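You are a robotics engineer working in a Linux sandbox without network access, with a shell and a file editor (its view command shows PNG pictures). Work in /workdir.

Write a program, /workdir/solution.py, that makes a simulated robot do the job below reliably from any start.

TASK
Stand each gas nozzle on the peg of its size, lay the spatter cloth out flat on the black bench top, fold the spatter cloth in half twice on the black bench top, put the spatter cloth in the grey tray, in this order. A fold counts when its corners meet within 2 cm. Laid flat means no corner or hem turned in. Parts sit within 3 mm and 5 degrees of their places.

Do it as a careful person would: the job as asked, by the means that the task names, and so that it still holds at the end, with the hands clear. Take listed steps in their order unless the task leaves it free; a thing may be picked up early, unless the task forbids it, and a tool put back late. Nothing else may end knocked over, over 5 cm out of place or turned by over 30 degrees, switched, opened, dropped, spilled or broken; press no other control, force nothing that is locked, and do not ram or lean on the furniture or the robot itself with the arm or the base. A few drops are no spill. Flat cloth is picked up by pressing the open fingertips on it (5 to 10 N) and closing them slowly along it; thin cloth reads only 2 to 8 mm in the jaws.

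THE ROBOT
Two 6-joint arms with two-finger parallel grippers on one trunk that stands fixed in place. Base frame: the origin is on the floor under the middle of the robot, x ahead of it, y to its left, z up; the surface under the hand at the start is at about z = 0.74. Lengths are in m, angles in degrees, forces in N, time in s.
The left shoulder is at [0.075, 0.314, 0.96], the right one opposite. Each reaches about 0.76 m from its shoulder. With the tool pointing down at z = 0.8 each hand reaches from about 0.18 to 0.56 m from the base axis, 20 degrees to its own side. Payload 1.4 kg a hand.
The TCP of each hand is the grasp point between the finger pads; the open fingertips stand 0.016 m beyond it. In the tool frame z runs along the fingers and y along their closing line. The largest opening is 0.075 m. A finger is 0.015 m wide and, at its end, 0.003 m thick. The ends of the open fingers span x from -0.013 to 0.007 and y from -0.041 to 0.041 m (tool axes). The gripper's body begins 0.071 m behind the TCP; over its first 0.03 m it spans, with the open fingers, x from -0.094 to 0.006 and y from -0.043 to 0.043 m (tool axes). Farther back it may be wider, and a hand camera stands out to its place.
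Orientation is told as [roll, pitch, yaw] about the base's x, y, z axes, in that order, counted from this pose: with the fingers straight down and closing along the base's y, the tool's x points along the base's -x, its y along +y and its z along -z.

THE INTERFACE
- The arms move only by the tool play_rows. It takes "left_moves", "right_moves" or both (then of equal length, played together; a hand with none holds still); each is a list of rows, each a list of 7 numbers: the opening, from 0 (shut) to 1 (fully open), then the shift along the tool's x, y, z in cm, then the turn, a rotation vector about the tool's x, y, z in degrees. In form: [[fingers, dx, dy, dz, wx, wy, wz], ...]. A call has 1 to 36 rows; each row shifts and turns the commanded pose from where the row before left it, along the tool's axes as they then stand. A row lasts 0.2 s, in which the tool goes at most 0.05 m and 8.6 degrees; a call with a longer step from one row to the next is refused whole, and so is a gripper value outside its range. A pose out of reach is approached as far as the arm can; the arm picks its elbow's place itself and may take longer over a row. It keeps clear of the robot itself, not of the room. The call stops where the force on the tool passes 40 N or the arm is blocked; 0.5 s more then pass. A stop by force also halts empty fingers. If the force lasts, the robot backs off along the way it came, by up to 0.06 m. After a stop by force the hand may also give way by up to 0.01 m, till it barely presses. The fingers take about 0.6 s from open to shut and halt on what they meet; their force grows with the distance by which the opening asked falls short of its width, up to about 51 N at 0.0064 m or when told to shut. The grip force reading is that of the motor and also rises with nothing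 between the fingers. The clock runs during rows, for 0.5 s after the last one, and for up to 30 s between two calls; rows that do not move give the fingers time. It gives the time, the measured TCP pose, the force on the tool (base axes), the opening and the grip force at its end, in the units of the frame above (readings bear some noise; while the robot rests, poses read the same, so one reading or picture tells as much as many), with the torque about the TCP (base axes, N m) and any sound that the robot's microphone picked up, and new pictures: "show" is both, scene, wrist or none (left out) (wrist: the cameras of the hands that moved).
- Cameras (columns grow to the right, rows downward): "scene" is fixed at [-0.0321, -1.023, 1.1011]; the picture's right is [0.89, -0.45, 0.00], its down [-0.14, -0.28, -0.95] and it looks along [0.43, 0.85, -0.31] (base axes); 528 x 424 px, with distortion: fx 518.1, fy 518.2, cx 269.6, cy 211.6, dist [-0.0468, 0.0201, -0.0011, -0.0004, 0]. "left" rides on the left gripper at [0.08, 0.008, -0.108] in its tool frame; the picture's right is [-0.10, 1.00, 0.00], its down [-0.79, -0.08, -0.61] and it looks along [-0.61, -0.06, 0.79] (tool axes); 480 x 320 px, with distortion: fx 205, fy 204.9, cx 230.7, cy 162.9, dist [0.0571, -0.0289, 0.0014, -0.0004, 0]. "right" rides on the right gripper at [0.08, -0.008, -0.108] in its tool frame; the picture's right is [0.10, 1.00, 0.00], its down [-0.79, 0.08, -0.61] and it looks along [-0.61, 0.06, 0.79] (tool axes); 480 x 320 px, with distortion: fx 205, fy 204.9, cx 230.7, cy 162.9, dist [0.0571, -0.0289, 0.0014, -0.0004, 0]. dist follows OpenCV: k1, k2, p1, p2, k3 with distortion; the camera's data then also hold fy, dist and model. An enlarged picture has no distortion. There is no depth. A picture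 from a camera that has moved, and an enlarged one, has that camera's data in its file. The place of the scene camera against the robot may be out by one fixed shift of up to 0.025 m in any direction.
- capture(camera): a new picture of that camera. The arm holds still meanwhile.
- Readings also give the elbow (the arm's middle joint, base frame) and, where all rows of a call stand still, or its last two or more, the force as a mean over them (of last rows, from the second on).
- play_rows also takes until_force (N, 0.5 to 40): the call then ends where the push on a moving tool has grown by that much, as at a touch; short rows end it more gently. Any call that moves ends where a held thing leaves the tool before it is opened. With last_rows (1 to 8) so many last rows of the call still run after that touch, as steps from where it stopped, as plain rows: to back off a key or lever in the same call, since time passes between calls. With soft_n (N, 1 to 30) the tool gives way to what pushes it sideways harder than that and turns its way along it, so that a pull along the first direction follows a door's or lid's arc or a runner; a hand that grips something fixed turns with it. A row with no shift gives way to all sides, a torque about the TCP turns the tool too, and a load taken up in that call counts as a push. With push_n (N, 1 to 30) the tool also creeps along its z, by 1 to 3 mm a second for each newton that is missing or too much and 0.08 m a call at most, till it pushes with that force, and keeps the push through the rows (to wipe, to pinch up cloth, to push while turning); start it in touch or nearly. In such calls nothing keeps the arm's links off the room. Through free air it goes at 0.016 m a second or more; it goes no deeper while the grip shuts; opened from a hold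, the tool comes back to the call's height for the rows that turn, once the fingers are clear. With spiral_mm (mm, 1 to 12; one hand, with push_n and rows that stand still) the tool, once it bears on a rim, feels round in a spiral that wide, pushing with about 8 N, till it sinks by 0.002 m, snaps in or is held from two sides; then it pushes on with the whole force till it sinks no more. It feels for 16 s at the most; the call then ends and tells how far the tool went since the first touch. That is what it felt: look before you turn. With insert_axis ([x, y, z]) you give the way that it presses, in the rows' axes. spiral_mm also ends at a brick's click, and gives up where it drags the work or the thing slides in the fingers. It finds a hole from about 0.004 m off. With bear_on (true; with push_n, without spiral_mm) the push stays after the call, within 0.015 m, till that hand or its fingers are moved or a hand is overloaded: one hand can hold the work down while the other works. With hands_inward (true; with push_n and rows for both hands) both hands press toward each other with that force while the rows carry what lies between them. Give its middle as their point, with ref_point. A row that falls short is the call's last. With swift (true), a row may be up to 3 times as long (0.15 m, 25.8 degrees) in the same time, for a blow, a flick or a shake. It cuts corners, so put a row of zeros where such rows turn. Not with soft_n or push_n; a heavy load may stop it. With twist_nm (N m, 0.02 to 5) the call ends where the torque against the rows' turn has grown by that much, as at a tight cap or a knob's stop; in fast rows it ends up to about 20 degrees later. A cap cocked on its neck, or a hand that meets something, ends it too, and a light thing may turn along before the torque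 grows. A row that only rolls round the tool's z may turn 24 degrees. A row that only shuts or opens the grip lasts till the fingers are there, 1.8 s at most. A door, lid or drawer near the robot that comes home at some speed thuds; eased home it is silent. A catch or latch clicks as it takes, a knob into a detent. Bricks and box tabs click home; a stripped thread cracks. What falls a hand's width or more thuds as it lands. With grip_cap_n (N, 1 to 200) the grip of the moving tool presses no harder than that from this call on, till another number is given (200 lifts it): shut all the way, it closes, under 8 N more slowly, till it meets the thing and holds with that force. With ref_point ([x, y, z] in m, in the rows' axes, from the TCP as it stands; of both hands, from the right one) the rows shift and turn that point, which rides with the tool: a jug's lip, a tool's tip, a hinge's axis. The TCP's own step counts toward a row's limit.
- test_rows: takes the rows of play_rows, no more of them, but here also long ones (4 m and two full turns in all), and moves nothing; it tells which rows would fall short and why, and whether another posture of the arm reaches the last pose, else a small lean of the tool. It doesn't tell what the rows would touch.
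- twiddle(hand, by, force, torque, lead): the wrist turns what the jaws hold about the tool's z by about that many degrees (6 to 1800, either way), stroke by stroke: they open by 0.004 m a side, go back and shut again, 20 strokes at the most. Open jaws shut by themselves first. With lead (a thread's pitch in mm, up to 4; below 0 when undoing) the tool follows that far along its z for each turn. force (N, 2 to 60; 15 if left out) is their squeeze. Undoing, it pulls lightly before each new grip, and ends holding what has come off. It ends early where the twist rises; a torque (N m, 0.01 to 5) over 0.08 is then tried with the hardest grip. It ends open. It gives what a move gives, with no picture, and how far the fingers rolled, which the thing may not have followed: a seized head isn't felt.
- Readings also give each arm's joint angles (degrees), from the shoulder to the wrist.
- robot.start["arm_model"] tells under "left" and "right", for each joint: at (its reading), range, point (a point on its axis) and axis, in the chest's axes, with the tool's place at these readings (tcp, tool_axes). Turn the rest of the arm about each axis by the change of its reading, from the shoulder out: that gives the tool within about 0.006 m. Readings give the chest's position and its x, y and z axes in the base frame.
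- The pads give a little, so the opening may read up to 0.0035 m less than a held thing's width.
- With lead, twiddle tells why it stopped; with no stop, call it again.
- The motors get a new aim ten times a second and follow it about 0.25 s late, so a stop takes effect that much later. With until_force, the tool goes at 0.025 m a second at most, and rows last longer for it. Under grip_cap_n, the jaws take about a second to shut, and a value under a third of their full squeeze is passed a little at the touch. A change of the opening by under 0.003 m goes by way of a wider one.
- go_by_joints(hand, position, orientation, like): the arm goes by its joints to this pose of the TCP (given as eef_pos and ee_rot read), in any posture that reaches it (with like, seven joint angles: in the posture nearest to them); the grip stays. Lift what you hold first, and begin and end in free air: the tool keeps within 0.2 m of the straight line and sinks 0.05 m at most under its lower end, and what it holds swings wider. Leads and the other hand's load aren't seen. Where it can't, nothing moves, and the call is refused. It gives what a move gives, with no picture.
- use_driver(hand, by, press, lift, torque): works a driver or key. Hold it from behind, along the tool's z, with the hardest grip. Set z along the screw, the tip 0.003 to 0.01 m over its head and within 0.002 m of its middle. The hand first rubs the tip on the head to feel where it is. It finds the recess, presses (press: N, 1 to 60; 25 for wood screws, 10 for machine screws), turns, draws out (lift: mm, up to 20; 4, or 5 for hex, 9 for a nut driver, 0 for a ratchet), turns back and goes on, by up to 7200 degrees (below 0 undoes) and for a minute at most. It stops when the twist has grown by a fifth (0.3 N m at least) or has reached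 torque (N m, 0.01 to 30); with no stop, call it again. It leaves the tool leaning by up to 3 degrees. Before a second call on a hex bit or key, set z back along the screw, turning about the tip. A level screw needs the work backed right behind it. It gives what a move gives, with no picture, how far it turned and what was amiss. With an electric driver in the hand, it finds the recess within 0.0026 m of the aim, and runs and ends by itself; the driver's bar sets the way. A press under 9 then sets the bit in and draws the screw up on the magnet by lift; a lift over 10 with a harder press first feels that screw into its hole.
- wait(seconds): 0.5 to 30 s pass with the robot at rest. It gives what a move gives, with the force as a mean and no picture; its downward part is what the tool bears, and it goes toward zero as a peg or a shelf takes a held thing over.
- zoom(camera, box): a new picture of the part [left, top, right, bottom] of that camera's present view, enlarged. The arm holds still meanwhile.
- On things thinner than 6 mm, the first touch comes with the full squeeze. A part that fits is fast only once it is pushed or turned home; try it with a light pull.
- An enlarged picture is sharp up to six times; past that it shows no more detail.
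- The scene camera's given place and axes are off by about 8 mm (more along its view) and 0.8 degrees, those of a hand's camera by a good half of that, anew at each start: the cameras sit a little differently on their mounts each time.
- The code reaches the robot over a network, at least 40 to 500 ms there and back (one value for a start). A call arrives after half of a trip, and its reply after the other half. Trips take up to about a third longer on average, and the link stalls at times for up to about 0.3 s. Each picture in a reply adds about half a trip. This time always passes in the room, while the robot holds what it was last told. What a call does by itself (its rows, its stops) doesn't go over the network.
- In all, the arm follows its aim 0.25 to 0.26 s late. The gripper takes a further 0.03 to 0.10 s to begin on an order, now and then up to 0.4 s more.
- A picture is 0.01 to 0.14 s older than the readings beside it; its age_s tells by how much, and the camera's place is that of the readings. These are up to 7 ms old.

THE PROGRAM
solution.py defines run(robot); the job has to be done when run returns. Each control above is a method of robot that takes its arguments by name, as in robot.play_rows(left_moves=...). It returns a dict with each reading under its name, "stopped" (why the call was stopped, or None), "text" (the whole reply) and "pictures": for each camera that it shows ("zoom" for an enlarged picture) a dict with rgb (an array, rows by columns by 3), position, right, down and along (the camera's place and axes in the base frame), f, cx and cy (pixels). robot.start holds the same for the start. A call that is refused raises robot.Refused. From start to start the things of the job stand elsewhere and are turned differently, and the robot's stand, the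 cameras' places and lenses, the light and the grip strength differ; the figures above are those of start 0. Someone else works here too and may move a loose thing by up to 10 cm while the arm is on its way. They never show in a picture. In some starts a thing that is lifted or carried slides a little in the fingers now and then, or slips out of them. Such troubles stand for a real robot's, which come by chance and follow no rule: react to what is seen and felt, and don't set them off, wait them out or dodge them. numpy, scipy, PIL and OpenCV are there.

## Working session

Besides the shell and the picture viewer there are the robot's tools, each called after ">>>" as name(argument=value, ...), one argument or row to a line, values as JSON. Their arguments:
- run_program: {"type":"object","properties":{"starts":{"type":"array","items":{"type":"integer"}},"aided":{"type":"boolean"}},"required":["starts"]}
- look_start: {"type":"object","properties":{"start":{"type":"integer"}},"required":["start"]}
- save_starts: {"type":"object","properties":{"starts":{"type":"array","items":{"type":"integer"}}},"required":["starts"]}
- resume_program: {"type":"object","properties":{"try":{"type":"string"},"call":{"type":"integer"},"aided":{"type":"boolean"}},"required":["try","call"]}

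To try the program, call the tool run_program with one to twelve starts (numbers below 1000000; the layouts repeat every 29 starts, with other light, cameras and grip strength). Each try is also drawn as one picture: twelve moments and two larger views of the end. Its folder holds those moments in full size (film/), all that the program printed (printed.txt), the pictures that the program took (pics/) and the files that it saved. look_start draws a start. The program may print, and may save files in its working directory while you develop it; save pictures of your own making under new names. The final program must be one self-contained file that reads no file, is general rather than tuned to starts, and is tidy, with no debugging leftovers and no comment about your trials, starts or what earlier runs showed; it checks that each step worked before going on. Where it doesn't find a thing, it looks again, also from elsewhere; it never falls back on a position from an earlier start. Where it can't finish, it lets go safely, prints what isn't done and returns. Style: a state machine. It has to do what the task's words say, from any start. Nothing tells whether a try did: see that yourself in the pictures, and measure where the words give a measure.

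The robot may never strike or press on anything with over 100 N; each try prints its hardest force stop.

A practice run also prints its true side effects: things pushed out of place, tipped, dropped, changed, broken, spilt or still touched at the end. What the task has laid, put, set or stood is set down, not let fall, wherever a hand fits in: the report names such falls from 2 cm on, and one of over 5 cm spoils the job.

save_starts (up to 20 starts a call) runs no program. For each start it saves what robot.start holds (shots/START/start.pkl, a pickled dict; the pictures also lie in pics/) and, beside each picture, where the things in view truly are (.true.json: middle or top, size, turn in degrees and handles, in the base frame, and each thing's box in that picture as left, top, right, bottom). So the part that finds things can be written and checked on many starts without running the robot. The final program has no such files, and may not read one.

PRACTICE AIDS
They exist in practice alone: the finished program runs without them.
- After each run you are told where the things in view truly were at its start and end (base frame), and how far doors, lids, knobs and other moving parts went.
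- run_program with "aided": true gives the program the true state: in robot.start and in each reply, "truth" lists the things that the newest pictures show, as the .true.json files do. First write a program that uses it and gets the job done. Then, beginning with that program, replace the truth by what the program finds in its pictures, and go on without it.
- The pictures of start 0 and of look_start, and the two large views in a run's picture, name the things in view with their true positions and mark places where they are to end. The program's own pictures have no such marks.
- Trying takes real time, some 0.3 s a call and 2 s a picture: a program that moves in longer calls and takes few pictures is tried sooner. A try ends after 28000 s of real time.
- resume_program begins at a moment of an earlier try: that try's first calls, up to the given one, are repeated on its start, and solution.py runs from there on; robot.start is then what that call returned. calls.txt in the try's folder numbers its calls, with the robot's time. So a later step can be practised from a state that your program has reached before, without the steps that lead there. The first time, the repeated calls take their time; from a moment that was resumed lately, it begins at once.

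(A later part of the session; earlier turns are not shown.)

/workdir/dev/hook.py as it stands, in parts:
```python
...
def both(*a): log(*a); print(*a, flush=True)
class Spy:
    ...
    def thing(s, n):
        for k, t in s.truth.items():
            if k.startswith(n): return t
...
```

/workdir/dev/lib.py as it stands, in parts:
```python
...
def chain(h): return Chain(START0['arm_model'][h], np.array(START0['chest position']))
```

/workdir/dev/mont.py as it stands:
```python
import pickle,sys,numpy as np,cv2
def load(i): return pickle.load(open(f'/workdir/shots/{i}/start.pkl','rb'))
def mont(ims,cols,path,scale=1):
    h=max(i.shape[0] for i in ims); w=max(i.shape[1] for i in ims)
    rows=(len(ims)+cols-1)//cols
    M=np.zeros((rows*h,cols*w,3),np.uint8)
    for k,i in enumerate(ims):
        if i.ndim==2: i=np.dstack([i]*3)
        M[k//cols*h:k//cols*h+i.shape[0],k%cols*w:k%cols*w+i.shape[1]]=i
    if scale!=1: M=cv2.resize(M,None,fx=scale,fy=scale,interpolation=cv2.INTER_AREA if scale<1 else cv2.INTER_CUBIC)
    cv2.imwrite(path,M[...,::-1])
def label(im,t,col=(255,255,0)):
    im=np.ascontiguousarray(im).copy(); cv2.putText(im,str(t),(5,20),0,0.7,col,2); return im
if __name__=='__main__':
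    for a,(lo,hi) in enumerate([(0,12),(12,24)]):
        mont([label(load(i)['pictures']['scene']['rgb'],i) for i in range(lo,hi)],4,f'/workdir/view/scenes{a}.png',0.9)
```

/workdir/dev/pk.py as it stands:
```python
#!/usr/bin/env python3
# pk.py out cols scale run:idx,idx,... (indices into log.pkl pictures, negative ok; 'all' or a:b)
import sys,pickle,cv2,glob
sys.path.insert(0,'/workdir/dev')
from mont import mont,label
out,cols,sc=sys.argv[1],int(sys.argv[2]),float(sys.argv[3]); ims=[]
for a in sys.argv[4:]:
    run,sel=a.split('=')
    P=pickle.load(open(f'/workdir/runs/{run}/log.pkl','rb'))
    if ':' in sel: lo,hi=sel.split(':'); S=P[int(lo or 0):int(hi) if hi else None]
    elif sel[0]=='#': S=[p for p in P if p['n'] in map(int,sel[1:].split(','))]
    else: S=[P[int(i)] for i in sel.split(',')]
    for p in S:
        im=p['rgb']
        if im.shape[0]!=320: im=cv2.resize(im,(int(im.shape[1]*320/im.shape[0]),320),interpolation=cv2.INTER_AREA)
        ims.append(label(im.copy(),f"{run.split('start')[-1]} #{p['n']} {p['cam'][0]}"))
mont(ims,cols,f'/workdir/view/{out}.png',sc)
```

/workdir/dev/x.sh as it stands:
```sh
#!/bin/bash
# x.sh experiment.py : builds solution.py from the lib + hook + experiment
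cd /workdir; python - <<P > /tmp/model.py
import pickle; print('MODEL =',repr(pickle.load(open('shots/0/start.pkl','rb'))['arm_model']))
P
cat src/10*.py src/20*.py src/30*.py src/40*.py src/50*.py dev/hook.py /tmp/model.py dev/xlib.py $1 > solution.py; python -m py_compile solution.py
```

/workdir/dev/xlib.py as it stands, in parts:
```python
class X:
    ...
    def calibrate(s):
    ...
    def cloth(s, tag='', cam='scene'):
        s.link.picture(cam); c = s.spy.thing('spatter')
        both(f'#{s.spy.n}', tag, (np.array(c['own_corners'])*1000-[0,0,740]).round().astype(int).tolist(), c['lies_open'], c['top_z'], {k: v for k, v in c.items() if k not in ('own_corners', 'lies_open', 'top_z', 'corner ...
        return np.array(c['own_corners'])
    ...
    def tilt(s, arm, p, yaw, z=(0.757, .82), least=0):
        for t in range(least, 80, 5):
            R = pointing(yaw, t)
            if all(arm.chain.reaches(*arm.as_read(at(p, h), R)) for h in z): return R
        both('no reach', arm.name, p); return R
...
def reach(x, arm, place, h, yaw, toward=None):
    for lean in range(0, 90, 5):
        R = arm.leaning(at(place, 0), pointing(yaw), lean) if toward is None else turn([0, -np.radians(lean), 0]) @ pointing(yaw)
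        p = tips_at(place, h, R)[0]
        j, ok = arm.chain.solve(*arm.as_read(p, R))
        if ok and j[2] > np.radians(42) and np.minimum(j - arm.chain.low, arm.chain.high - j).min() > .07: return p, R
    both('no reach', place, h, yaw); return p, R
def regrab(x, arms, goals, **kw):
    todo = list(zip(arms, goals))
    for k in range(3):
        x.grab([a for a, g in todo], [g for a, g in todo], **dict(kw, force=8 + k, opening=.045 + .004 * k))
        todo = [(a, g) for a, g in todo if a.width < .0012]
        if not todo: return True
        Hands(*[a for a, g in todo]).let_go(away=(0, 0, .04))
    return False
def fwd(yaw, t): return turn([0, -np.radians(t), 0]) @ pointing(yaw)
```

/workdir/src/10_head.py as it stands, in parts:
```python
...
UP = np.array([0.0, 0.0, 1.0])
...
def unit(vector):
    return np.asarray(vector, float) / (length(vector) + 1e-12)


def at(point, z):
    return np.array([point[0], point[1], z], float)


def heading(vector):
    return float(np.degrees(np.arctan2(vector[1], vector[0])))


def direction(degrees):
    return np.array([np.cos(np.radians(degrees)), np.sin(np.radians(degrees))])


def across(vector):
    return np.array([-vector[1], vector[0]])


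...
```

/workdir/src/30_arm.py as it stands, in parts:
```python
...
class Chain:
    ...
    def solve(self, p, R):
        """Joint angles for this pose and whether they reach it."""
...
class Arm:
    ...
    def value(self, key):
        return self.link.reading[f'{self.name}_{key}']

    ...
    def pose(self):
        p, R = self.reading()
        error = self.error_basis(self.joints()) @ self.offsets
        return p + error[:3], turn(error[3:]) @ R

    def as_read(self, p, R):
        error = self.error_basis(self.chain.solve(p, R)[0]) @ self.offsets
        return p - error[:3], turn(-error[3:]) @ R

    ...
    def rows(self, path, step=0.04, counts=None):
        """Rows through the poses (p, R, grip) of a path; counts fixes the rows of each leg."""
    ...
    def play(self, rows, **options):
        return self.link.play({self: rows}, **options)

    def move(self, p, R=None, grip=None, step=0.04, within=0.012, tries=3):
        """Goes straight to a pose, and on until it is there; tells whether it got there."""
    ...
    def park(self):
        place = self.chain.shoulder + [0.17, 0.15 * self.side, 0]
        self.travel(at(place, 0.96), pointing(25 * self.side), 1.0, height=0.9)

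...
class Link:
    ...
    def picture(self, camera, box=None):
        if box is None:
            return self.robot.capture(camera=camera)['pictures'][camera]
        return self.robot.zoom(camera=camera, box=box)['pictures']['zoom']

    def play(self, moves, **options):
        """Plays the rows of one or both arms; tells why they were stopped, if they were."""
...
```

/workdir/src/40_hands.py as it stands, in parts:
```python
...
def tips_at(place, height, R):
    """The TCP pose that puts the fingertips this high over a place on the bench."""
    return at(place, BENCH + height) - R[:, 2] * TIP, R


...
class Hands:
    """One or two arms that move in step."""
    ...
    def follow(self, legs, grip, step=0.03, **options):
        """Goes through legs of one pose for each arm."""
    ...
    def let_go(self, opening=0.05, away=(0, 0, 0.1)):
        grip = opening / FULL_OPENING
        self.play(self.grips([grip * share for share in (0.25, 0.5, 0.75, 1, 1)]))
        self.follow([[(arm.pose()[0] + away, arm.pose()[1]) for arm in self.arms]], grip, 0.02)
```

View /workdir/view/a.png

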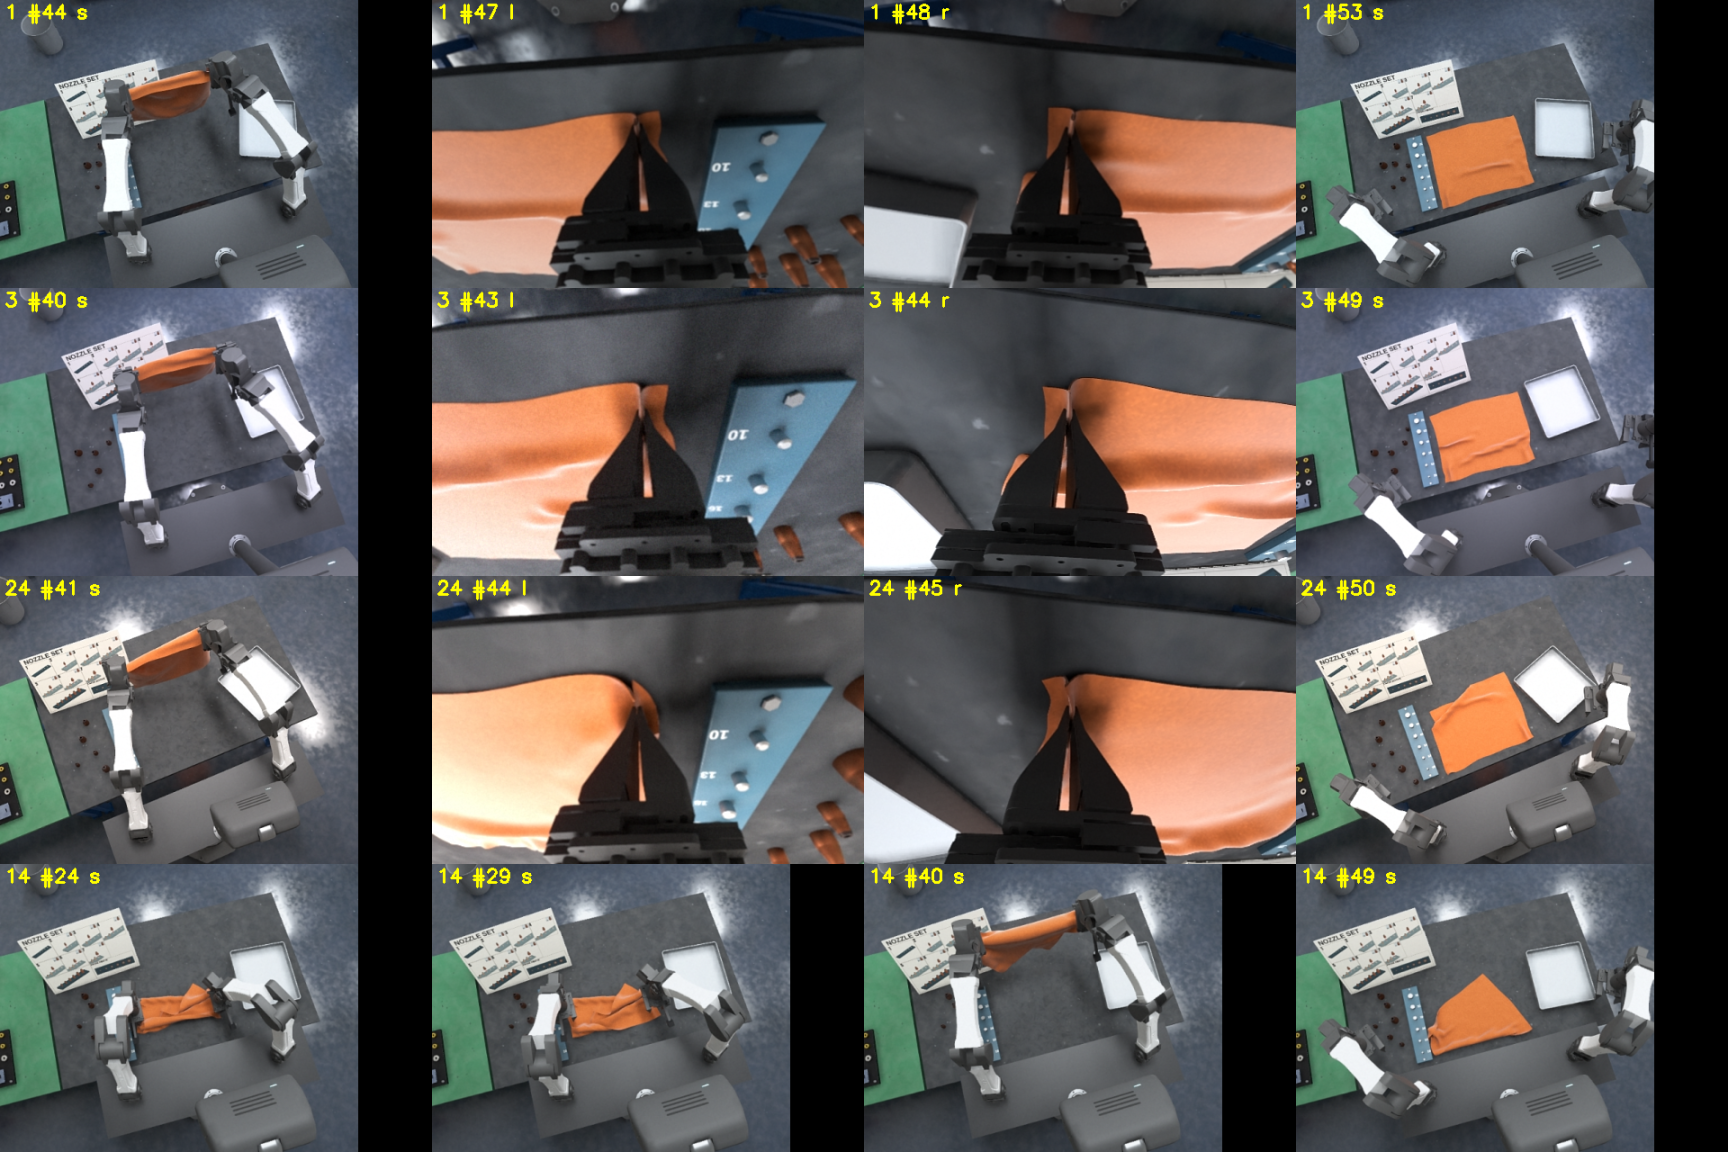

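```bash
cd /workdir; cat >> dev/xlib.py <<'E'
def least_tilt(x, places, h, yaws, least=0):
    for t in range(least, 95, 5):
        good = True
        for arm, p, yaw in zip((x.L, x.R), places, yaws):
            j, ok = arm.chain.solve(*arm.as_read(*tips_at(p, h, fwd(yaw, t))))
            good &= ok and j[2] > np.radians(40) and np.minimum(j - arm.chain.low, arm.chain.high - j).min() > .07
        if good: return t
    both('no tilt', places, h); return 80
def pairs(x, y0, wl, wr, yaws, legs):
    out = []
    for xx, hh, *t in legs:
        places = [[xx, y0 + wl], [xx, y0 - wr]]; t = least_tilt(x, places, hh, yaws, *t)
        out.append([tips_at(p, hh, fwd(yaw, t)) for p, yaw in zip(places, yaws)])
    return out
E
cat > dev/x11.py <<'E'
def pass1(x, lyaw):
    L, R = x.L, x.R; H = Hands(L, R)
    c = x.cloth('start')[:, :2]
    bx, by = x.spy.thing('black')['top'][:2]
    u = unit(c[3] - c[0]); v = across(u)
    p, yaw = c[0] + u * .032 + v * .022, heading(-v)
    RL = x.tilt(L, p, yaw)
    if not regrab(x, [L], [(p, RL)], top=.004): return
    h = heading(c[3] - c[1]) + 38.5; ey = direction(h); ex = -across(ey)
    q = c[1] + ey * .32 + ex * .08
    L.play(L.rows([(at(p, .80), RL, 0), (*reach(x, L, q, .12, (yaw + lyaw) / 2), 0)], .02))
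    p = c[1] + ey * .034 + ex * .016
    if not regrab(x, [R], [(p, x.tilt(R, p, h - 90))]): return
    R.move(R.pose()[0] + UP * .06, step=.015, tries=1)
    y0 = by + .017; xn = max(.21, bx - .32)
    P = lambda *legs: pairs(x, y0, .185, .175, (lyaw, 0), legs)
    H.follow(P((xn + .12, .2), (xn + .22, .37), (xn + .37, .37)), 0); x.cloth('up')
    H.follow(P((xn + .37, .30), (xn + .27, .2), (xn + .16, .1), (xn + .085, .035), (xn + .07, .015)), 0, .02)
    H.let_go()
    return x.cloth('p1')[:, :2]
def pass2(x, c, w, inset, back):
    L, R = x.L, x.R; H = Hands(L, R)
    bx, by = x.spy.thing('black')['top'][:2]
    ey = unit(c[0] - c[1]); ex = -across(ey); yaw = heading(ex)
    el, er = unit(c[3] - c[0]), unit(c[2] - c[1])
    pl, pr = c[0] - across(el) * .016 + el * inset, c[1] + across(er) * .016 + er * inset
    if not regrab(x, [L, R], [(pl, x.tilt(L, pl, heading(el) - 90)), (pr, x.tilt(R, pr, heading(er) + 90))]): return
    y0 = by + .017; xn = max(.21, bx - .32)
    P = lambda *legs: pairs(x, y0, w, w, (-90, 90), legs)
    H.follow(P((xn + .11, .10), (xn + .17, .25), (xn + .26, .35), (xn + .37, .35)), 0); x.cloth('up')
    both('F', L.value('ft_force'), R.value('ft_force'), (L.pose()[0] - R.pose()[0])[1])
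    H.follow(P((xn + .37, .29), (xn + .26, .19), (xn + .15, .10), (xn + .08, .06, back // 2), (xn + .035, .045, back), (xn + .04, .01, back)), 0, .02); x.cloth('down')
    x.link.picture('left'); x.link.picture('right')
    H.let_go(); L.park(); R.park()
    return x.cloth('p2')[:, :2]
def go(x):
    x.calibrate(); x.R.park()
    V = {1: (0, .207, .03, 0), 14: (0, .207, .03, -30), 3: (70, .207, .026, 0), 24: (70, .21, .03, -30), 21: (0, .21, .026, -20), 5: (70, .21, .03, 0), 10: (0, .205, .022, -20), 16: (70, .207, .03, -40)}[x.k]
    c = pass1(x, V[0])
    if c is not None: pass2(x, c, *V[1:])
E
dev/x.sh dev/x11.py
```

```text
(no output)
```

>>> run_program(
  starts=[1,14,3,24,21,5,10,16],
  aided=true,
)

```text
start 1: the program ran to its end; ended at 85 s after 44 calls; force stops 0; side effects: spatter cloth is still touched; picture: runs/024_start1/film.png
truly, at the start (base frame, m): ten millimetre gas nozzle middle [0.388, 0.447, 0.756], turned -37.0 degrees; thirteen millimetre gas nozzle middle [0.467, 0.362, 0.758], turned -84.0 degrees; sixteen millimetre gas nozzle middle [0.412, 0.398, 0.759], turned -49.0 degrees; nineteen millimetre gas nozzle middle [0.491, 0.42, 0.761], turned -2.0 degrees; twenty-two millimetre gas nozzle middle [0.573, 0.395, 0.762], turned 152.0 degrees; twenty-five millimetre gas nozzle middle [0.499, 0.472, 0.763], turned 113.0 degrees; spatter cloth middle [0.43, 0.041, 0.745], its own corners [[0.397, 0.009, 0.744], [0.306, -0.185, 0.741], [0.324, -0.053, 0.742], [0.591, 0.266, 0.765]], 51% lying open; black bench top top [0.55, 0.02, 0.74], turned -90.0 degrees; grey tray top [0.436, -0.385, 0.744], turned -109.0 degrees
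truly, at the end (base frame, m): ten millimetre gas nozzle middle [0.388, 0.447, 0.756], turned -37.0 degrees; thirteen millimetre gas nozzle middle [0.467, 0.362, 0.758], turned -84.0 degrees; sixteen millimetre gas nozzle middle [0.412, 0.398, 0.759], turned -49.0 degrees; nineteen millimetre gas nozzle middle [0.491, 0.42, 0.761], turned -2.0 degrees; twenty-two millimetre gas nozzle middle [0.573, 0.395, 0.762], turned 152.0 degrees; twenty-five millimetre gas nozzle middle [0.499, 0.472, 0.763], turned 113.0 degrees; spatter cloth middle [0.383, 0.127, 0.792], its own corners [[0.365, 0.118, 0.877], [0.303, -0.017, 0.741], [0.312, 0.106, 0.772], [0.538, 0.208, 0.762]], 29% lying open; black bench top top [0.55, 0.02, 0.74], turned -90.0 degrees; grey tray top [0.436, -0.385, 0.744], turned -109.0 degrees; grey tray middle [0.436, -0.385, 0.757], turned -109.0 degrees; nozzle leaflet middle [0.73, 0.261, 0.873], turned -90.0 degrees
#4 start [[397, 9, 4], [306, -185, 1], [324, -53, 2], [591, 266, 25]] 0.51 0.768 {}
pinch left 0.0029 1 tip [-2.  2.  2.] roll -0.1 8.0 moved [ 1. -0. 13.]
pinch right 0.0 3 tip [ 1.  0. -2.] roll -0.7 8.8 moved [1. 1. 1.]
pinch right 0.0 3 tip [-1. -1. -2.] roll -0.5 10.7 moved [1. 0. 1.]
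pinch right 0.0 2 tip [ 1. -1. -2.] roll -0.6 10.1 moved [ 1. -1.  1.]
real 329

start 14: the program ran to its end; ended at 190 s after 71 calls; force stops 0; side effects: none; picture: runs/024_start14/film.png
truly, at the start (base frame, m): ten millimetre gas nozzle middle [0.405, 0.496, 0.756], turned 58.0 degrees; thirteen millimetre gas nozzle middle [0.295, 0.395, 0.758], turned -3.0 degrees; sixteen millimetre gas nozzle middle [0.34, 0.44, 0.759], turned -85.0 degrees; nineteen millimetre gas nozzle middle [0.488, 0.425, 0.761], turned 105.0 degrees; twenty-two millimetre gas nozzle middle [0.538, 0.446, 0.762], turned 90.0 degrees; twenty-five millimetre gas nozzle middle [0.411, 0.404, 0.763], turned 34.0 degrees; spatter cloth middle [0.346, 0.026, 0.745], its own corners [[0.308, 0.0, 0.744], [0.187, -0.177, 0.741], [0.226, -0.05, 0.742], [0.541, 0.222, 0.765]], 52% lying open; black bench top top [0.5, 0.02, 0.74], turned -90.0 degrees; grey tray top [0.422, -0.388, 0.744], turned -93.0 degrees; wide bush middle [0.345, 0.84, 0.757], turned -90.0 degrees; corner boss middle [0.4, 0.84, 0.757], turned -90.0 degrees; wide bush middle [0.345, 0.89, 0.757], turned -90.0 degrees
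truly, at the end (base frame, m): ten millimetre gas nozzle middle [0.405, 0.496, 0.756], turned 58.0 degrees; thirteen millimetre gas nozzle middle [0.295, 0.395, 0.758], turned -3.0 degrees; sixteen millimetre gas nozzle middle [0.34, 0.44, 0.759], turned -85.0 degrees; nineteen millimetre gas nozzle middle [0.488, 0.425, 0.761], turned 105.0 degrees; twenty-two millimetre gas nozzle middle [0.538, 0.446, 0.762], turned 90.0 degrees; twenty-five millimetre gas nozzle middle [0.411, 0.404, 0.763], turned 34.0 degrees; spatter cloth middle [0.376, 0.038, 0.742], its own corners [[0.228, 0.269, 0.742], [0.206, -0.165, 0.741], [0.546, -0.183, 0.741], [0.539, 0.257, 0.741]], 94% lying open; black bench top top [0.5, 0.02, 0.74], turned -90.0 degrees; grey tray top [0.422, -0.388, 0.744], turned -93.0 degrees; grey tray middle [0.422, -0.388, 0.757], turned -93.0 degrees
#4 start [[308, 0, 4], [187, -177, 1], [226, -50, 2], [541, 222, 25]] 0.52 0.768 {}
pinch left 0.0022 1 tip [ 1. -1. -0.] roll 0.1 7.9 moved [-1.  0.  2.]
pinch right 0.0023 5 tip [3. 2. 1.] roll -1.4 6.7 moved [-1. -2.  1.]
#26 up [[599, 209, 382], [573, -152, 351], [593, -222, 128], [622, 204, 83]] 0.17 1.147 {}
#30 p1 [[243, 239, 1], [283, -188, 1], [576, -210, 1], [590, 230, 1]] 0.94 0.77 {}
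pinch left 0.0017 2 tip [-1. -3. -0.] roll -0.1 9.1 moved [-1.  2.  1.]
pinch right 0.0 2 tip [-1. -0. -1.] roll -1.2 6.2 moved [-1. -3.  1.]
pinch right 0.0 3 tip [-3.  0. -2.] roll -0.5 10.6 moved [-0. -2.  1.]
pinch right 0.0023 3 tip [-0.  1. -1.] roll -1.1 11.5 moved [ 0. -2.  1.]
#62 up [[570, 231, 313], [573, -177, 320], [605, -196, 83], [586, 241, 64]] 0.11 1.107 {}
F [2.0, -1.0, 0.9] [-3.8, -0.4, -2.4] 0.4027499377467655
#64 down [[228, 225, 7], [237, -176, 1], [546, -183, 1], [534, 258, 1]] 0.87 0.766 {}
#71 p2 [[228, 269, 2], [206, -165, 1], [546, -183, 1], [539, 257, 1]] 0.94 0.763 {}
real 519

start 3: the program ran to its end; ended at 132 s after 51 calls; force stops 0; side effects: none; picture: runs/024_start3/film.png
truly, at the start (base frame, m): ten millimetre gas nozzle middle [0.576, 0.411, 0.756], turned 22.0 degrees; thirteen millimetre gas nozzle middle [0.347, 0.555, 0.758], turned 43.0 degrees; sixteen millimetre gas nozzle middle [0.516, 0.437, 0.759], turned 3.0 degrees; nineteen millimetre gas nozzle middle [0.486, 0.507, 0.761], turned 97.0 degrees; twenty-two millimetre gas nozzle middle [0.401, 0.509, 0.762], turned -118.0 degrees; twenty-five millimetre gas nozzle middle [0.506, 0.582, 0.763], turned 49.0 degrees; spatter cloth middle [0.509, 0.082, 0.745], its own corners [[0.477, 0.049, 0.744], [0.394, -0.148, 0.741], [0.406, -0.016, 0.742], [0.662, 0.312, 0.765]], 51% lying open; black bench top top [0.6, 0.07, 0.74], turned -90.0 degrees; grey tray top [0.519, -0.32, 0.744], turned -85.0 degrees
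truly, at the end (base frame, m): ten millimetre gas nozzle middle [0.576, 0.411, 0.756], turned 22.0 degrees; sixteen millimetre gas nozzle middle [0.516, 0.437, 0.759], turned 3.0 degrees; nineteen millimetre gas nozzle middle [0.486, 0.507, 0.761], turned 97.0 degrees; twenty-two millimetre gas nozzle middle [0.401, 0.509, 0.762], turned -118.0 degrees; twenty-five millimetre gas nozzle middle [0.506, 0.582, 0.763], turned 49.0 degrees; spatter cloth middle [0.455, 0.085, 0.743], its own corners [[0.309, 0.307, 0.742], [0.281, -0.109, 0.741], [0.627, -0.136, 0.741], [0.622, 0.304, 0.741]], 93% lying open; black bench top top [0.6, 0.07, 0.74], turned -90.0 degrees; grey tray top [0.519, -0.32, 0.744], turned -85.0 degrees; grey tray middle [0.519, -0.32, 0.757], turned -85.0 degrees
#4 start [[477, 49, 4], [394, -148, 1], [406, -16, 2], [662, 312, 25]] 0.51 0.768 {}
pinch left 0.0027 1 tip [-3.  1.  0.] roll -0.0 8.0 moved [-1.  1.  2.]
pinch right 0.0025 4 tip [ 1.  1. -0.] roll -1.5 9.2 moved [-1.  2.  1.]
#25 up [[665, 296, 388], [648, -95, 357], [732, -129, 124], [669, 274, 81]] 0.17 1.154 {}
#29 p1 [[300, 288, 1], [342, -130, 1], [643, -159, 1], [655, 280, 1]] 0.93 0.772 {}
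pinch left 0.0027 5 tip [-2. -1. -1.] roll -0.3 7.6 moved [2. 0. 1.]
pinch right 0.0025 5 tip [ 0.  1. -1.] roll 0.3 7.3 moved [-0. -1.  1.]
#42 up [[650, 304, 351], [660, -130, 334], [716, -139, 62], [696, 298, 59]] 0.19 1.101 {}
F [-1.0, -0.5, -0.9] [-5.1, -1.6, -2.7] 0.405611205749293
#44 down [[337, 309, 11], [322, -126, 1], [627, -136, 1], [622, 304, 1]] 0.87 0.774 {}
#51 p2 [[309, 307, 2], [281, -109, 1], [627, -136, 1], [622, 304, 1]] 0.93 0.768 {}
real 357

start 24: the program ran to its end; ended at 127 s after 62 calls; force stops 0; side effects: none; picture: runs/024_start24/film.png
truly, at the start (base frame, m): ten millimetre gas nozzle middle [0.445, 0.476, 0.756], turned -54.0 degrees; thirteen millimetre gas nozzle middle [0.465, 0.385, 0.758], turned 42.0 degrees; sixteen millimetre gas nozzle middle [0.304, 0.328, 0.759], turned -142.0 degrees; nineteen millimetre gas nozzle middle [0.616, 0.382, 0.761], turned 107.0 degrees; twenty-two millimetre gas nozzle middle [0.546, 0.419, 0.762], turned 110.0 degrees; twenty-five millimetre gas nozzle middle [0.381, 0.366, 0.763], turned -153.0 degrees; spatter cloth middle [0.501, -0.042, 0.745], its own corners [[0.464, -0.07, 0.744], [0.352, -0.252, 0.741], [0.384, -0.123, 0.742], [0.686, 0.163, 0.765]], 52% lying open; black bench top top [0.6, -0.03, 0.74], turned -90.0 degrees; grey tray top [0.484, -0.429, 0.744], turned -70.0 degrees; grey tray middle [0.484, -0.429, 0.757], turned -70.0 degrees; wide bush middle [0.445, 0.79, 0.757], turned -90.0 degrees
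truly, at the end (base frame, m): ten millimetre gas nozzle middle [0.445, 0.476, 0.756], turned -54.0 degrees; thirteen millimetre gas nozzle middle [0.465, 0.385, 0.758], turned 42.0 degrees; sixteen millimetre gas nozzle middle [0.304, 0.328, 0.759], turned -142.0 degrees; nineteen millimetre gas nozzle middle [0.616, 0.382, 0.761], turned 107.0 degrees; twenty-two millimetre gas nozzle middle [0.546, 0.419, 0.762], turned 110.0 degrees; twenty-five millimetre gas nozzle middle [0.381, 0.366, 0.763], turned -153.0 degrees; spatter cloth middle [0.4, 0.008, 0.744], its own corners [[0.375, 0.185, 0.741], [0.273, -0.219, 0.741], [0.597, -0.164, 0.741], [0.498, 0.223, 0.741]], 74% lying open; black bench top top [0.6, -0.03, 0.74], turned -90.0 degrees; grey tray top [0.484, -0.429, 0.744], turned -70.0 degrees; grey tray middle [0.484, -0.429, 0.757], turned -70.0 degrees
#4 start [[464, -70, 4], [352, -252, 1], [384, -123, 2], [686, 163, 25]] 0.52 0.768 {}
pinch left 0.0024 3 tip [0. 2. 1.] roll -0.5 7.0 moved [ 1. -1.  2.]
pinch right 0.002 7 tip [-1. -0. -2.] roll -1.1 8.7 moved [-0.  1.  1.]
#31 up [[664, 196, 379], [641, -197, 363], [685, -231, 93], [634, 198, 86]] 0.14 1.14 {}
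#35 p1 [[402, 180, 3], [330, -226, 1], [671, -217, 1], [635, 221, 1]] 0.93 0.765 {}
pinch left 0.0022 7 tip [-0. -2. -1.] roll 0.7 8.1 moved [2. 1. 1.]
pinch right 0.002 7 tip [-4.  1. -2.] roll -0.3 7.5 moved [ 2. -0.  2.]
#51 up [[616, 181, 230], [654, -206, 326], [648, -171, 89], [645, 239, 180]] 0.15 1.11 {}
F [-4.5, 0.6, -2.3] [-5.0, -0.5, -2.4] 0.4036254511572255
#53 down [[369, 182, 1], [310, -212, 1], [593, -164, 1], [493, 223, 1]] 0.69 0.769 {}
#62 p2 [[375, 185, 1], [273, -219, 1], [597, -164, 1], [498, 223, 1]] 0.74 0.769 {}
real 371

start 21: the program ran to its end; ended at 107 s after 48 calls; force stops 0; side effects: none; picture: runs/024_start21/film.png
truly, at the start (base frame, m): ten millimetre gas nozzle middle [0.378, 0.471, 0.756], turned 170.0 degrees; thirteen millimetre gas nozzle middle [0.285, 0.463, 0.758], turned 46.0 degrees; sixteen millimetre gas nozzle middle [0.468, 0.596, 0.759], turned -119.0 degrees; nineteen millimetre gas nozzle middle [0.408, 0.623, 0.761], turned 20.0 degrees; twenty-two millimetre gas nozzle middle [0.387, 0.542, 0.762], turned 0.0 degrees; twenty-five millimetre gas nozzle middle [0.571, 0.507, 0.763], turned -29.0 degrees; spatter cloth middle [0.515, 0.141, 0.745], its own corners [[0.477, 0.116, 0.744], [0.351, -0.058, 0.741], [0.393, 0.073, 0.742], [0.729, 0.32, 0.752]], 52% lying open; black bench top top [0.6, 0.12, 0.74], turned -90.0 degrees; grey tray top [0.555, -0.311, 0.744], turned -92.0 degrees
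truly, at the end (base frame, m): ten millimetre gas nozzle middle [0.378, 0.471, 0.756], turned 170.0 degrees; sixteen millimetre gas nozzle middle [0.468, 0.596, 0.759], turned -119.0 degrees; twenty-five millimetre gas nozzle middle [0.571, 0.507, 0.763], turned -29.0 degrees; spatter cloth middle [0.466, 0.133, 0.741], its own corners [[0.292, 0.358, 0.741], [0.295, -0.079, 0.741], [0.635, -0.088, 0.742], [0.638, 0.351, 0.741]], 100% lying open; black bench top top [0.6, 0.12, 0.74], turned -90.0 degrees; grey tray top [0.555, -0.311, 0.744], turned -92.0 degrees; grey tray middle [0.555, -0.311, 0.757], turned -92.0 degrees
#4 start [[477, 116, 4], [351, -58, 1], [393, 73, 2], [729, 320, 12]] 0.52 0.768 {}
pinch left 0.0027 1 tip [-1.  0. -1.] roll -0.2 7.3 moved [-3.  1.  2.]
pinch right 0.0027 2 tip [ 1. -0.  4.] roll -0.1 7.1 moved [-0.  0.  1.]
#23 up [[666, 320, 391], [652, -46, 359], [743, -84, 143], [678, 328, 95]] 0.18 1.147 {}
#27 p1 [[293, 352, 1], [330, -75, 1], [662, -78, 3], [644, 361, 1]] 0.98 0.755 {}
pinch left 0.0023 4 tip [-2. -1. -0.] roll 0.1 9.1 moved [2. 2. 1.]
pinch right 0.0023 4 tip [-2. -1.  3.] roll 1.0 7.0 moved [1. 0. 1.]
#39 up [[656, 358, 330], [657, -82, 337], [684, -93, 63], [673, 346, 56]] 0.17 1.101 {}
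F [-0.5, -0.9, -1.0] [-4.9, -1.4, -2.1] 0.4105693142447069
#41 down [[325, 361, 1], [322, -79, 1], [635, -88, 3], [638, 351, 1]] 0.91 0.767 {}
#48 p2 [[292, 358, 1], [295, -79, 1], [635, -88, 2], [638, 351, 1]] 1.0 0.752 {}
real 279

start 5: the program ran to its end; ended at 102 s after 66 calls; force stops 0; side effects: spatter cloth is still touched; picture: runs/024_start5/film.png
truly, at the start (base frame, m): ten millimetre gas nozzle middle [0.416, 0.41, 0.756], turned 133.0 degrees; thirteen millimetre gas nozzle middle [0.365, 0.492, 0.758], turned -154.0 degrees; sixteen millimetre gas nozzle middle [0.306, 0.417, 0.759], turned -116.0 degrees; nineteen millimetre gas nozzle middle [0.567, 0.499, 0.761], turned -131.0 degrees; twenty-two millimetre gas nozzle middle [0.473, 0.343, 0.762], turned -62.0 degrees; twenty-five millimetre gas nozzle middle [0.604, 0.345, 0.763], turned -87.0 degrees; spatter cloth middle [0.462, -0.047, 0.745], its own corners [[0.424, -0.073, 0.744], [0.306, -0.252, 0.741], [0.343, -0.124, 0.742], [0.654, 0.153, 0.765]], 52% lying open; black bench top top [0.6, -0.03, 0.74], turned -90.0 degrees; grey tray top [0.469, -0.455, 0.744], turned -95.0 degrees; wide bush middle [0.445, 0.79, 0.757], turned -90.0 degrees; corner boss middle [0.5, 0.79, 0.757], turned -90.0 degrees
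truly, at the end (base frame, m): ten millimetre gas nozzle middle [0.416, 0.41, 0.756], turned 133.0 degrees; thirteen millimetre gas nozzle middle [0.365, 0.492, 0.758], turned -154.0 degrees; sixteen millimetre gas nozzle middle [0.306, 0.417, 0.759], turned -116.0 degrees; nineteen millimetre gas nozzle middle [0.567, 0.499, 0.761], turned -131.0 degrees; twenty-two millimetre gas nozzle middle [0.473, 0.343, 0.762], turned -62.0 degrees; twenty-five millimetre gas nozzle middle [0.604, 0.345, 0.763], turned -87.0 degrees; spatter cloth middle [0.436, 0.06, 0.784], its own corners [[0.426, 0.063, 0.838], [0.416, -0.108, 0.741], [0.387, 0.023, 0.753], [0.575, 0.152, 0.765]], 29% lying open; black bench top top [0.6, -0.03, 0.74], turned -90.0 degrees; grey tray top [0.469, -0.455, 0.744], turned -95.0 degrees; grey tray middle [0.469, -0.455, 0.757], turned -95.0 degrees; nozzle leaflet middle [0.792, 0.284, 0.873], turned -81.0 degrees
#25 start [[424, -73, 4], [306, -252, 1], [343, -124, 2], [654, 153, 25]] 0.52 0.768 {}
pinch left 0.0034 1 tip [-1.  0.  2.] roll -0.2 9.1 moved [-0. -2.  2.]
pinch right 0.0 3 tip [ 2. -0. -2.] roll -0.7 8.9 moved [1. 0. 0.]
pinch right 0.0 2 tip [ 1. -1. -2.] roll -0.7 7.0 moved [0. 1. 1.]
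pinch right 0.0 4 tip [ 0. -0. -2.] roll -0.7 10.1 moved [2. 1. 1.]
real 258

start 10: the program ran to its end; ended at 130 s after 69 calls; force stops 0; side effects: spatter cloth is still touched; picture: runs/024_start10/film.png
truly, at the start (base frame, m): ten millimetre gas nozzle middle [0.449, 0.48, 0.756], turned 47.0 degrees; thirteen millimetre gas nozzle middle [0.584, 0.433, 0.758], turned 77.0 degrees; sixteen millimetre gas nozzle middle [0.323, 0.357, 0.759], turned -120.0 degrees; nineteen millimetre gas nozzle middle [0.382, 0.352, 0.761], turned 14.0 degrees; twenty-two millimetre gas nozzle middle [0.637, 0.454, 0.762], turned 86.0 degrees; twenty-five millimetre gas nozzle middle [0.469, 0.361, 0.763], turned 137.0 degrees; spatter cloth middle [0.44, -0.046, 0.745], its own corners [[0.4, -0.069, 0.744], [0.267, -0.236, 0.741], [0.315, -0.112, 0.742], [0.649, 0.135, 0.765]], 52% lying open; black bench top top [0.6, -0.03, 0.74], turned -90.0 degrees; grey tray top [0.508, -0.455, 0.744], turned -92.0 degrees
truly, at the end (base frame, m): ten millimetre gas nozzle middle [0.449, 0.48, 0.756], turned 47.0 degrees; thirteen millimetre gas nozzle middle [0.584, 0.433, 0.758], turned 77.0 degrees; sixteen millimetre gas nozzle middle [0.323, 0.357, 0.759], turned -120.0 degrees; nineteen millimetre gas nozzle middle [0.382, 0.352, 0.761], turned 14.0 degrees; twenty-two millimetre gas nozzle middle [0.637, 0.454, 0.762], turned 86.0 degrees; twenty-five millimetre gas nozzle middle [0.469, 0.361, 0.763], turned 137.0 degrees; spatter cloth middle [0.405, 0.057, 0.791], its own corners [[0.403, 0.049, 0.865], [0.278, -0.057, 0.741], [0.33, 0.051, 0.783], [0.57, 0.142, 0.766]], 30% lying open; black bench top top [0.6, -0.03, 0.74],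 turned -90.0 degrees; grey tray top [0.508, -0.455, 0.744], turned -92.0 degrees; grey tray middle [0.508, -0.455, 0.757], turned -92.0 degrees
#25 start [[400, -69, 4], [267, -236, 1], [315, -112, 2], [649, 135, 25]] 0.52 0.768 {}
pinch left 0.0027 1 tip [-0. -1.  1.] roll -0.1 8.4 moved [ 4. -4. 18.]
pinch right 0.0 7 tip [-0.  0.  3.] roll -0.1 7.7 moved [0. 1. 0.]
pinch right 0.0 1 tip [ 2. -0.  3.] roll -0.2 9.7 moved [ 1. -0.  0.]
pinch right 0.0 3 tip [-1. -1.  3.] roll -0.0 11.5 moved [2. 0. 0.]
real 328

start 16: the program ran to its end; ended at 149 s after 78 calls; force stops 0; side effects: none; picture: runs/024_start16/film.png
truly, at the start (base frame, m): ten millimetre gas nozzle middle [0.509, 0.462, 0.756], turned 104.0 degrees; thirteen millimetre gas nozzle middle [0.572, 0.454, 0.758], turned 134.0 degrees; sixteen millimetre gas nozzle middle [0.584, 0.519, 0.759], turned -167.0 degrees; nineteen millimetre gas nozzle middle [0.449, 0.542, 0.761], turned -46.0 degrees; twenty-two millimetre gas nozzle middle [0.389, 0.542, 0.762], turned -120.0 degrees; twenty-five millimetre gas nozzle middle [0.351, 0.387, 0.763], turned 68.0 degrees; spatter cloth middle [0.45, 0.046, 0.745], its own corners [[0.417, 0.014, 0.744], [0.323, -0.178, 0.741], [0.342, -0.046, 0.742], [0.614, 0.269, 0.765]], 51% lying open; black bench top top [0.6, 0.02, 0.74], turned -90.0 degrees; grey tray top [0.45, -0.38, 0.744], turned -72.0 degrees; wide bush middle [0.445, 0.84, 0.757], turned -90.0 degrees; grey tray middle [0.45, -0.38, 0.757], turned -72.0 degrees
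truly, at the end (base frame, m): ten millimetre gas nozzle middle [0.509, 0.462, 0.756], turned 104.0 degrees; thirteen millimetre gas nozzle middle [0.572, 0.454, 0.758], turned 134.0 degrees; sixteen millimetre gas nozzle middle [0.584, 0.519, 0.759], turned -167.0 degrees; nineteen millimetre gas nozzle middle [0.449, 0.542, 0.761], turned -46.0 degrees; twenty-five millimetre gas nozzle middle [0.351, 0.387, 0.763], turned 68.0 degrees; spatter cloth middle [0.419, 0.06, 0.744], its own corners [[0.242, 0.25, 0.74], [0.289, -0.169, 0.741], [0.62, -0.126, 0.741], [0.516, 0.271, 0.741]], 88% lying open; black bench top top [0.6, 0.02, 0.74], turned -90.0 degrees; grey tray top [0.45, -0.38, 0.744], turned -72.0 degrees; grey tray middle [0.45, -0.38, 0.757], turned -72.0 degrees
#25 start [[417, 14, 4], [323, -178, 1], [342, -46, 2], [614, 269, 25]] 0.51 0.768 {}
pinch left 0.0026 1 tip [ 1. -1.  0.] roll 0.1 6.8 moved [-0.  1.  2.]
pinch right 0.002 6 tip [2. 1. 1.] roll 1.0 8.7 moved [-1. -1.  1.]
#48 up [[658, 236, 394], [648, -152, 349], [698, -215, 156], [655, 213, 89]] 0.2 1.151 {}
#52 p1 [[370, 239, 22], [341, -180, 1], [627, -212, 1], [651, 229, 1]] 0.9 0.773 {}
pinch left 0.0023 6 tip [-3. -2. -3.] roll 0.5 6.2 moved [2. 1. 1.]
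pinch right 0.002 6 tip [2. 2. 1.] roll -1.1 7.4 moved [-4. -2.  2.]
#66 up [[608, 253, 301], [653, -175, 322], [679, -127, 58], [659, 296, 146]] 0.19 1.104 {}
F [-0.6, -0.4, 0.7] [-3.5, 0.0, -2.0] 0.40364477817390426
#68 down [[278, 247, 45], [314, -176, 12], [620, -126, 1], [516, 271, 1]] 0.82 0.785 {}
#78 p2 [[242, 250, 0], [289, -169, 1], [620, -126, 1], [516, 271, 1]] 0.88 0.767 {}
real 367
```

```bash
cd /workdir; python dev/pk.py a 4 0.9 024_start14=-6,-3,-2,-1 024_start3=-6,-3,-2,-1 024_start24=-6,-3,-2,-1 024_start16=-6,-3,-2,-1 024_start21=-6,-3,-2,-1
```

```text
(no output)
```

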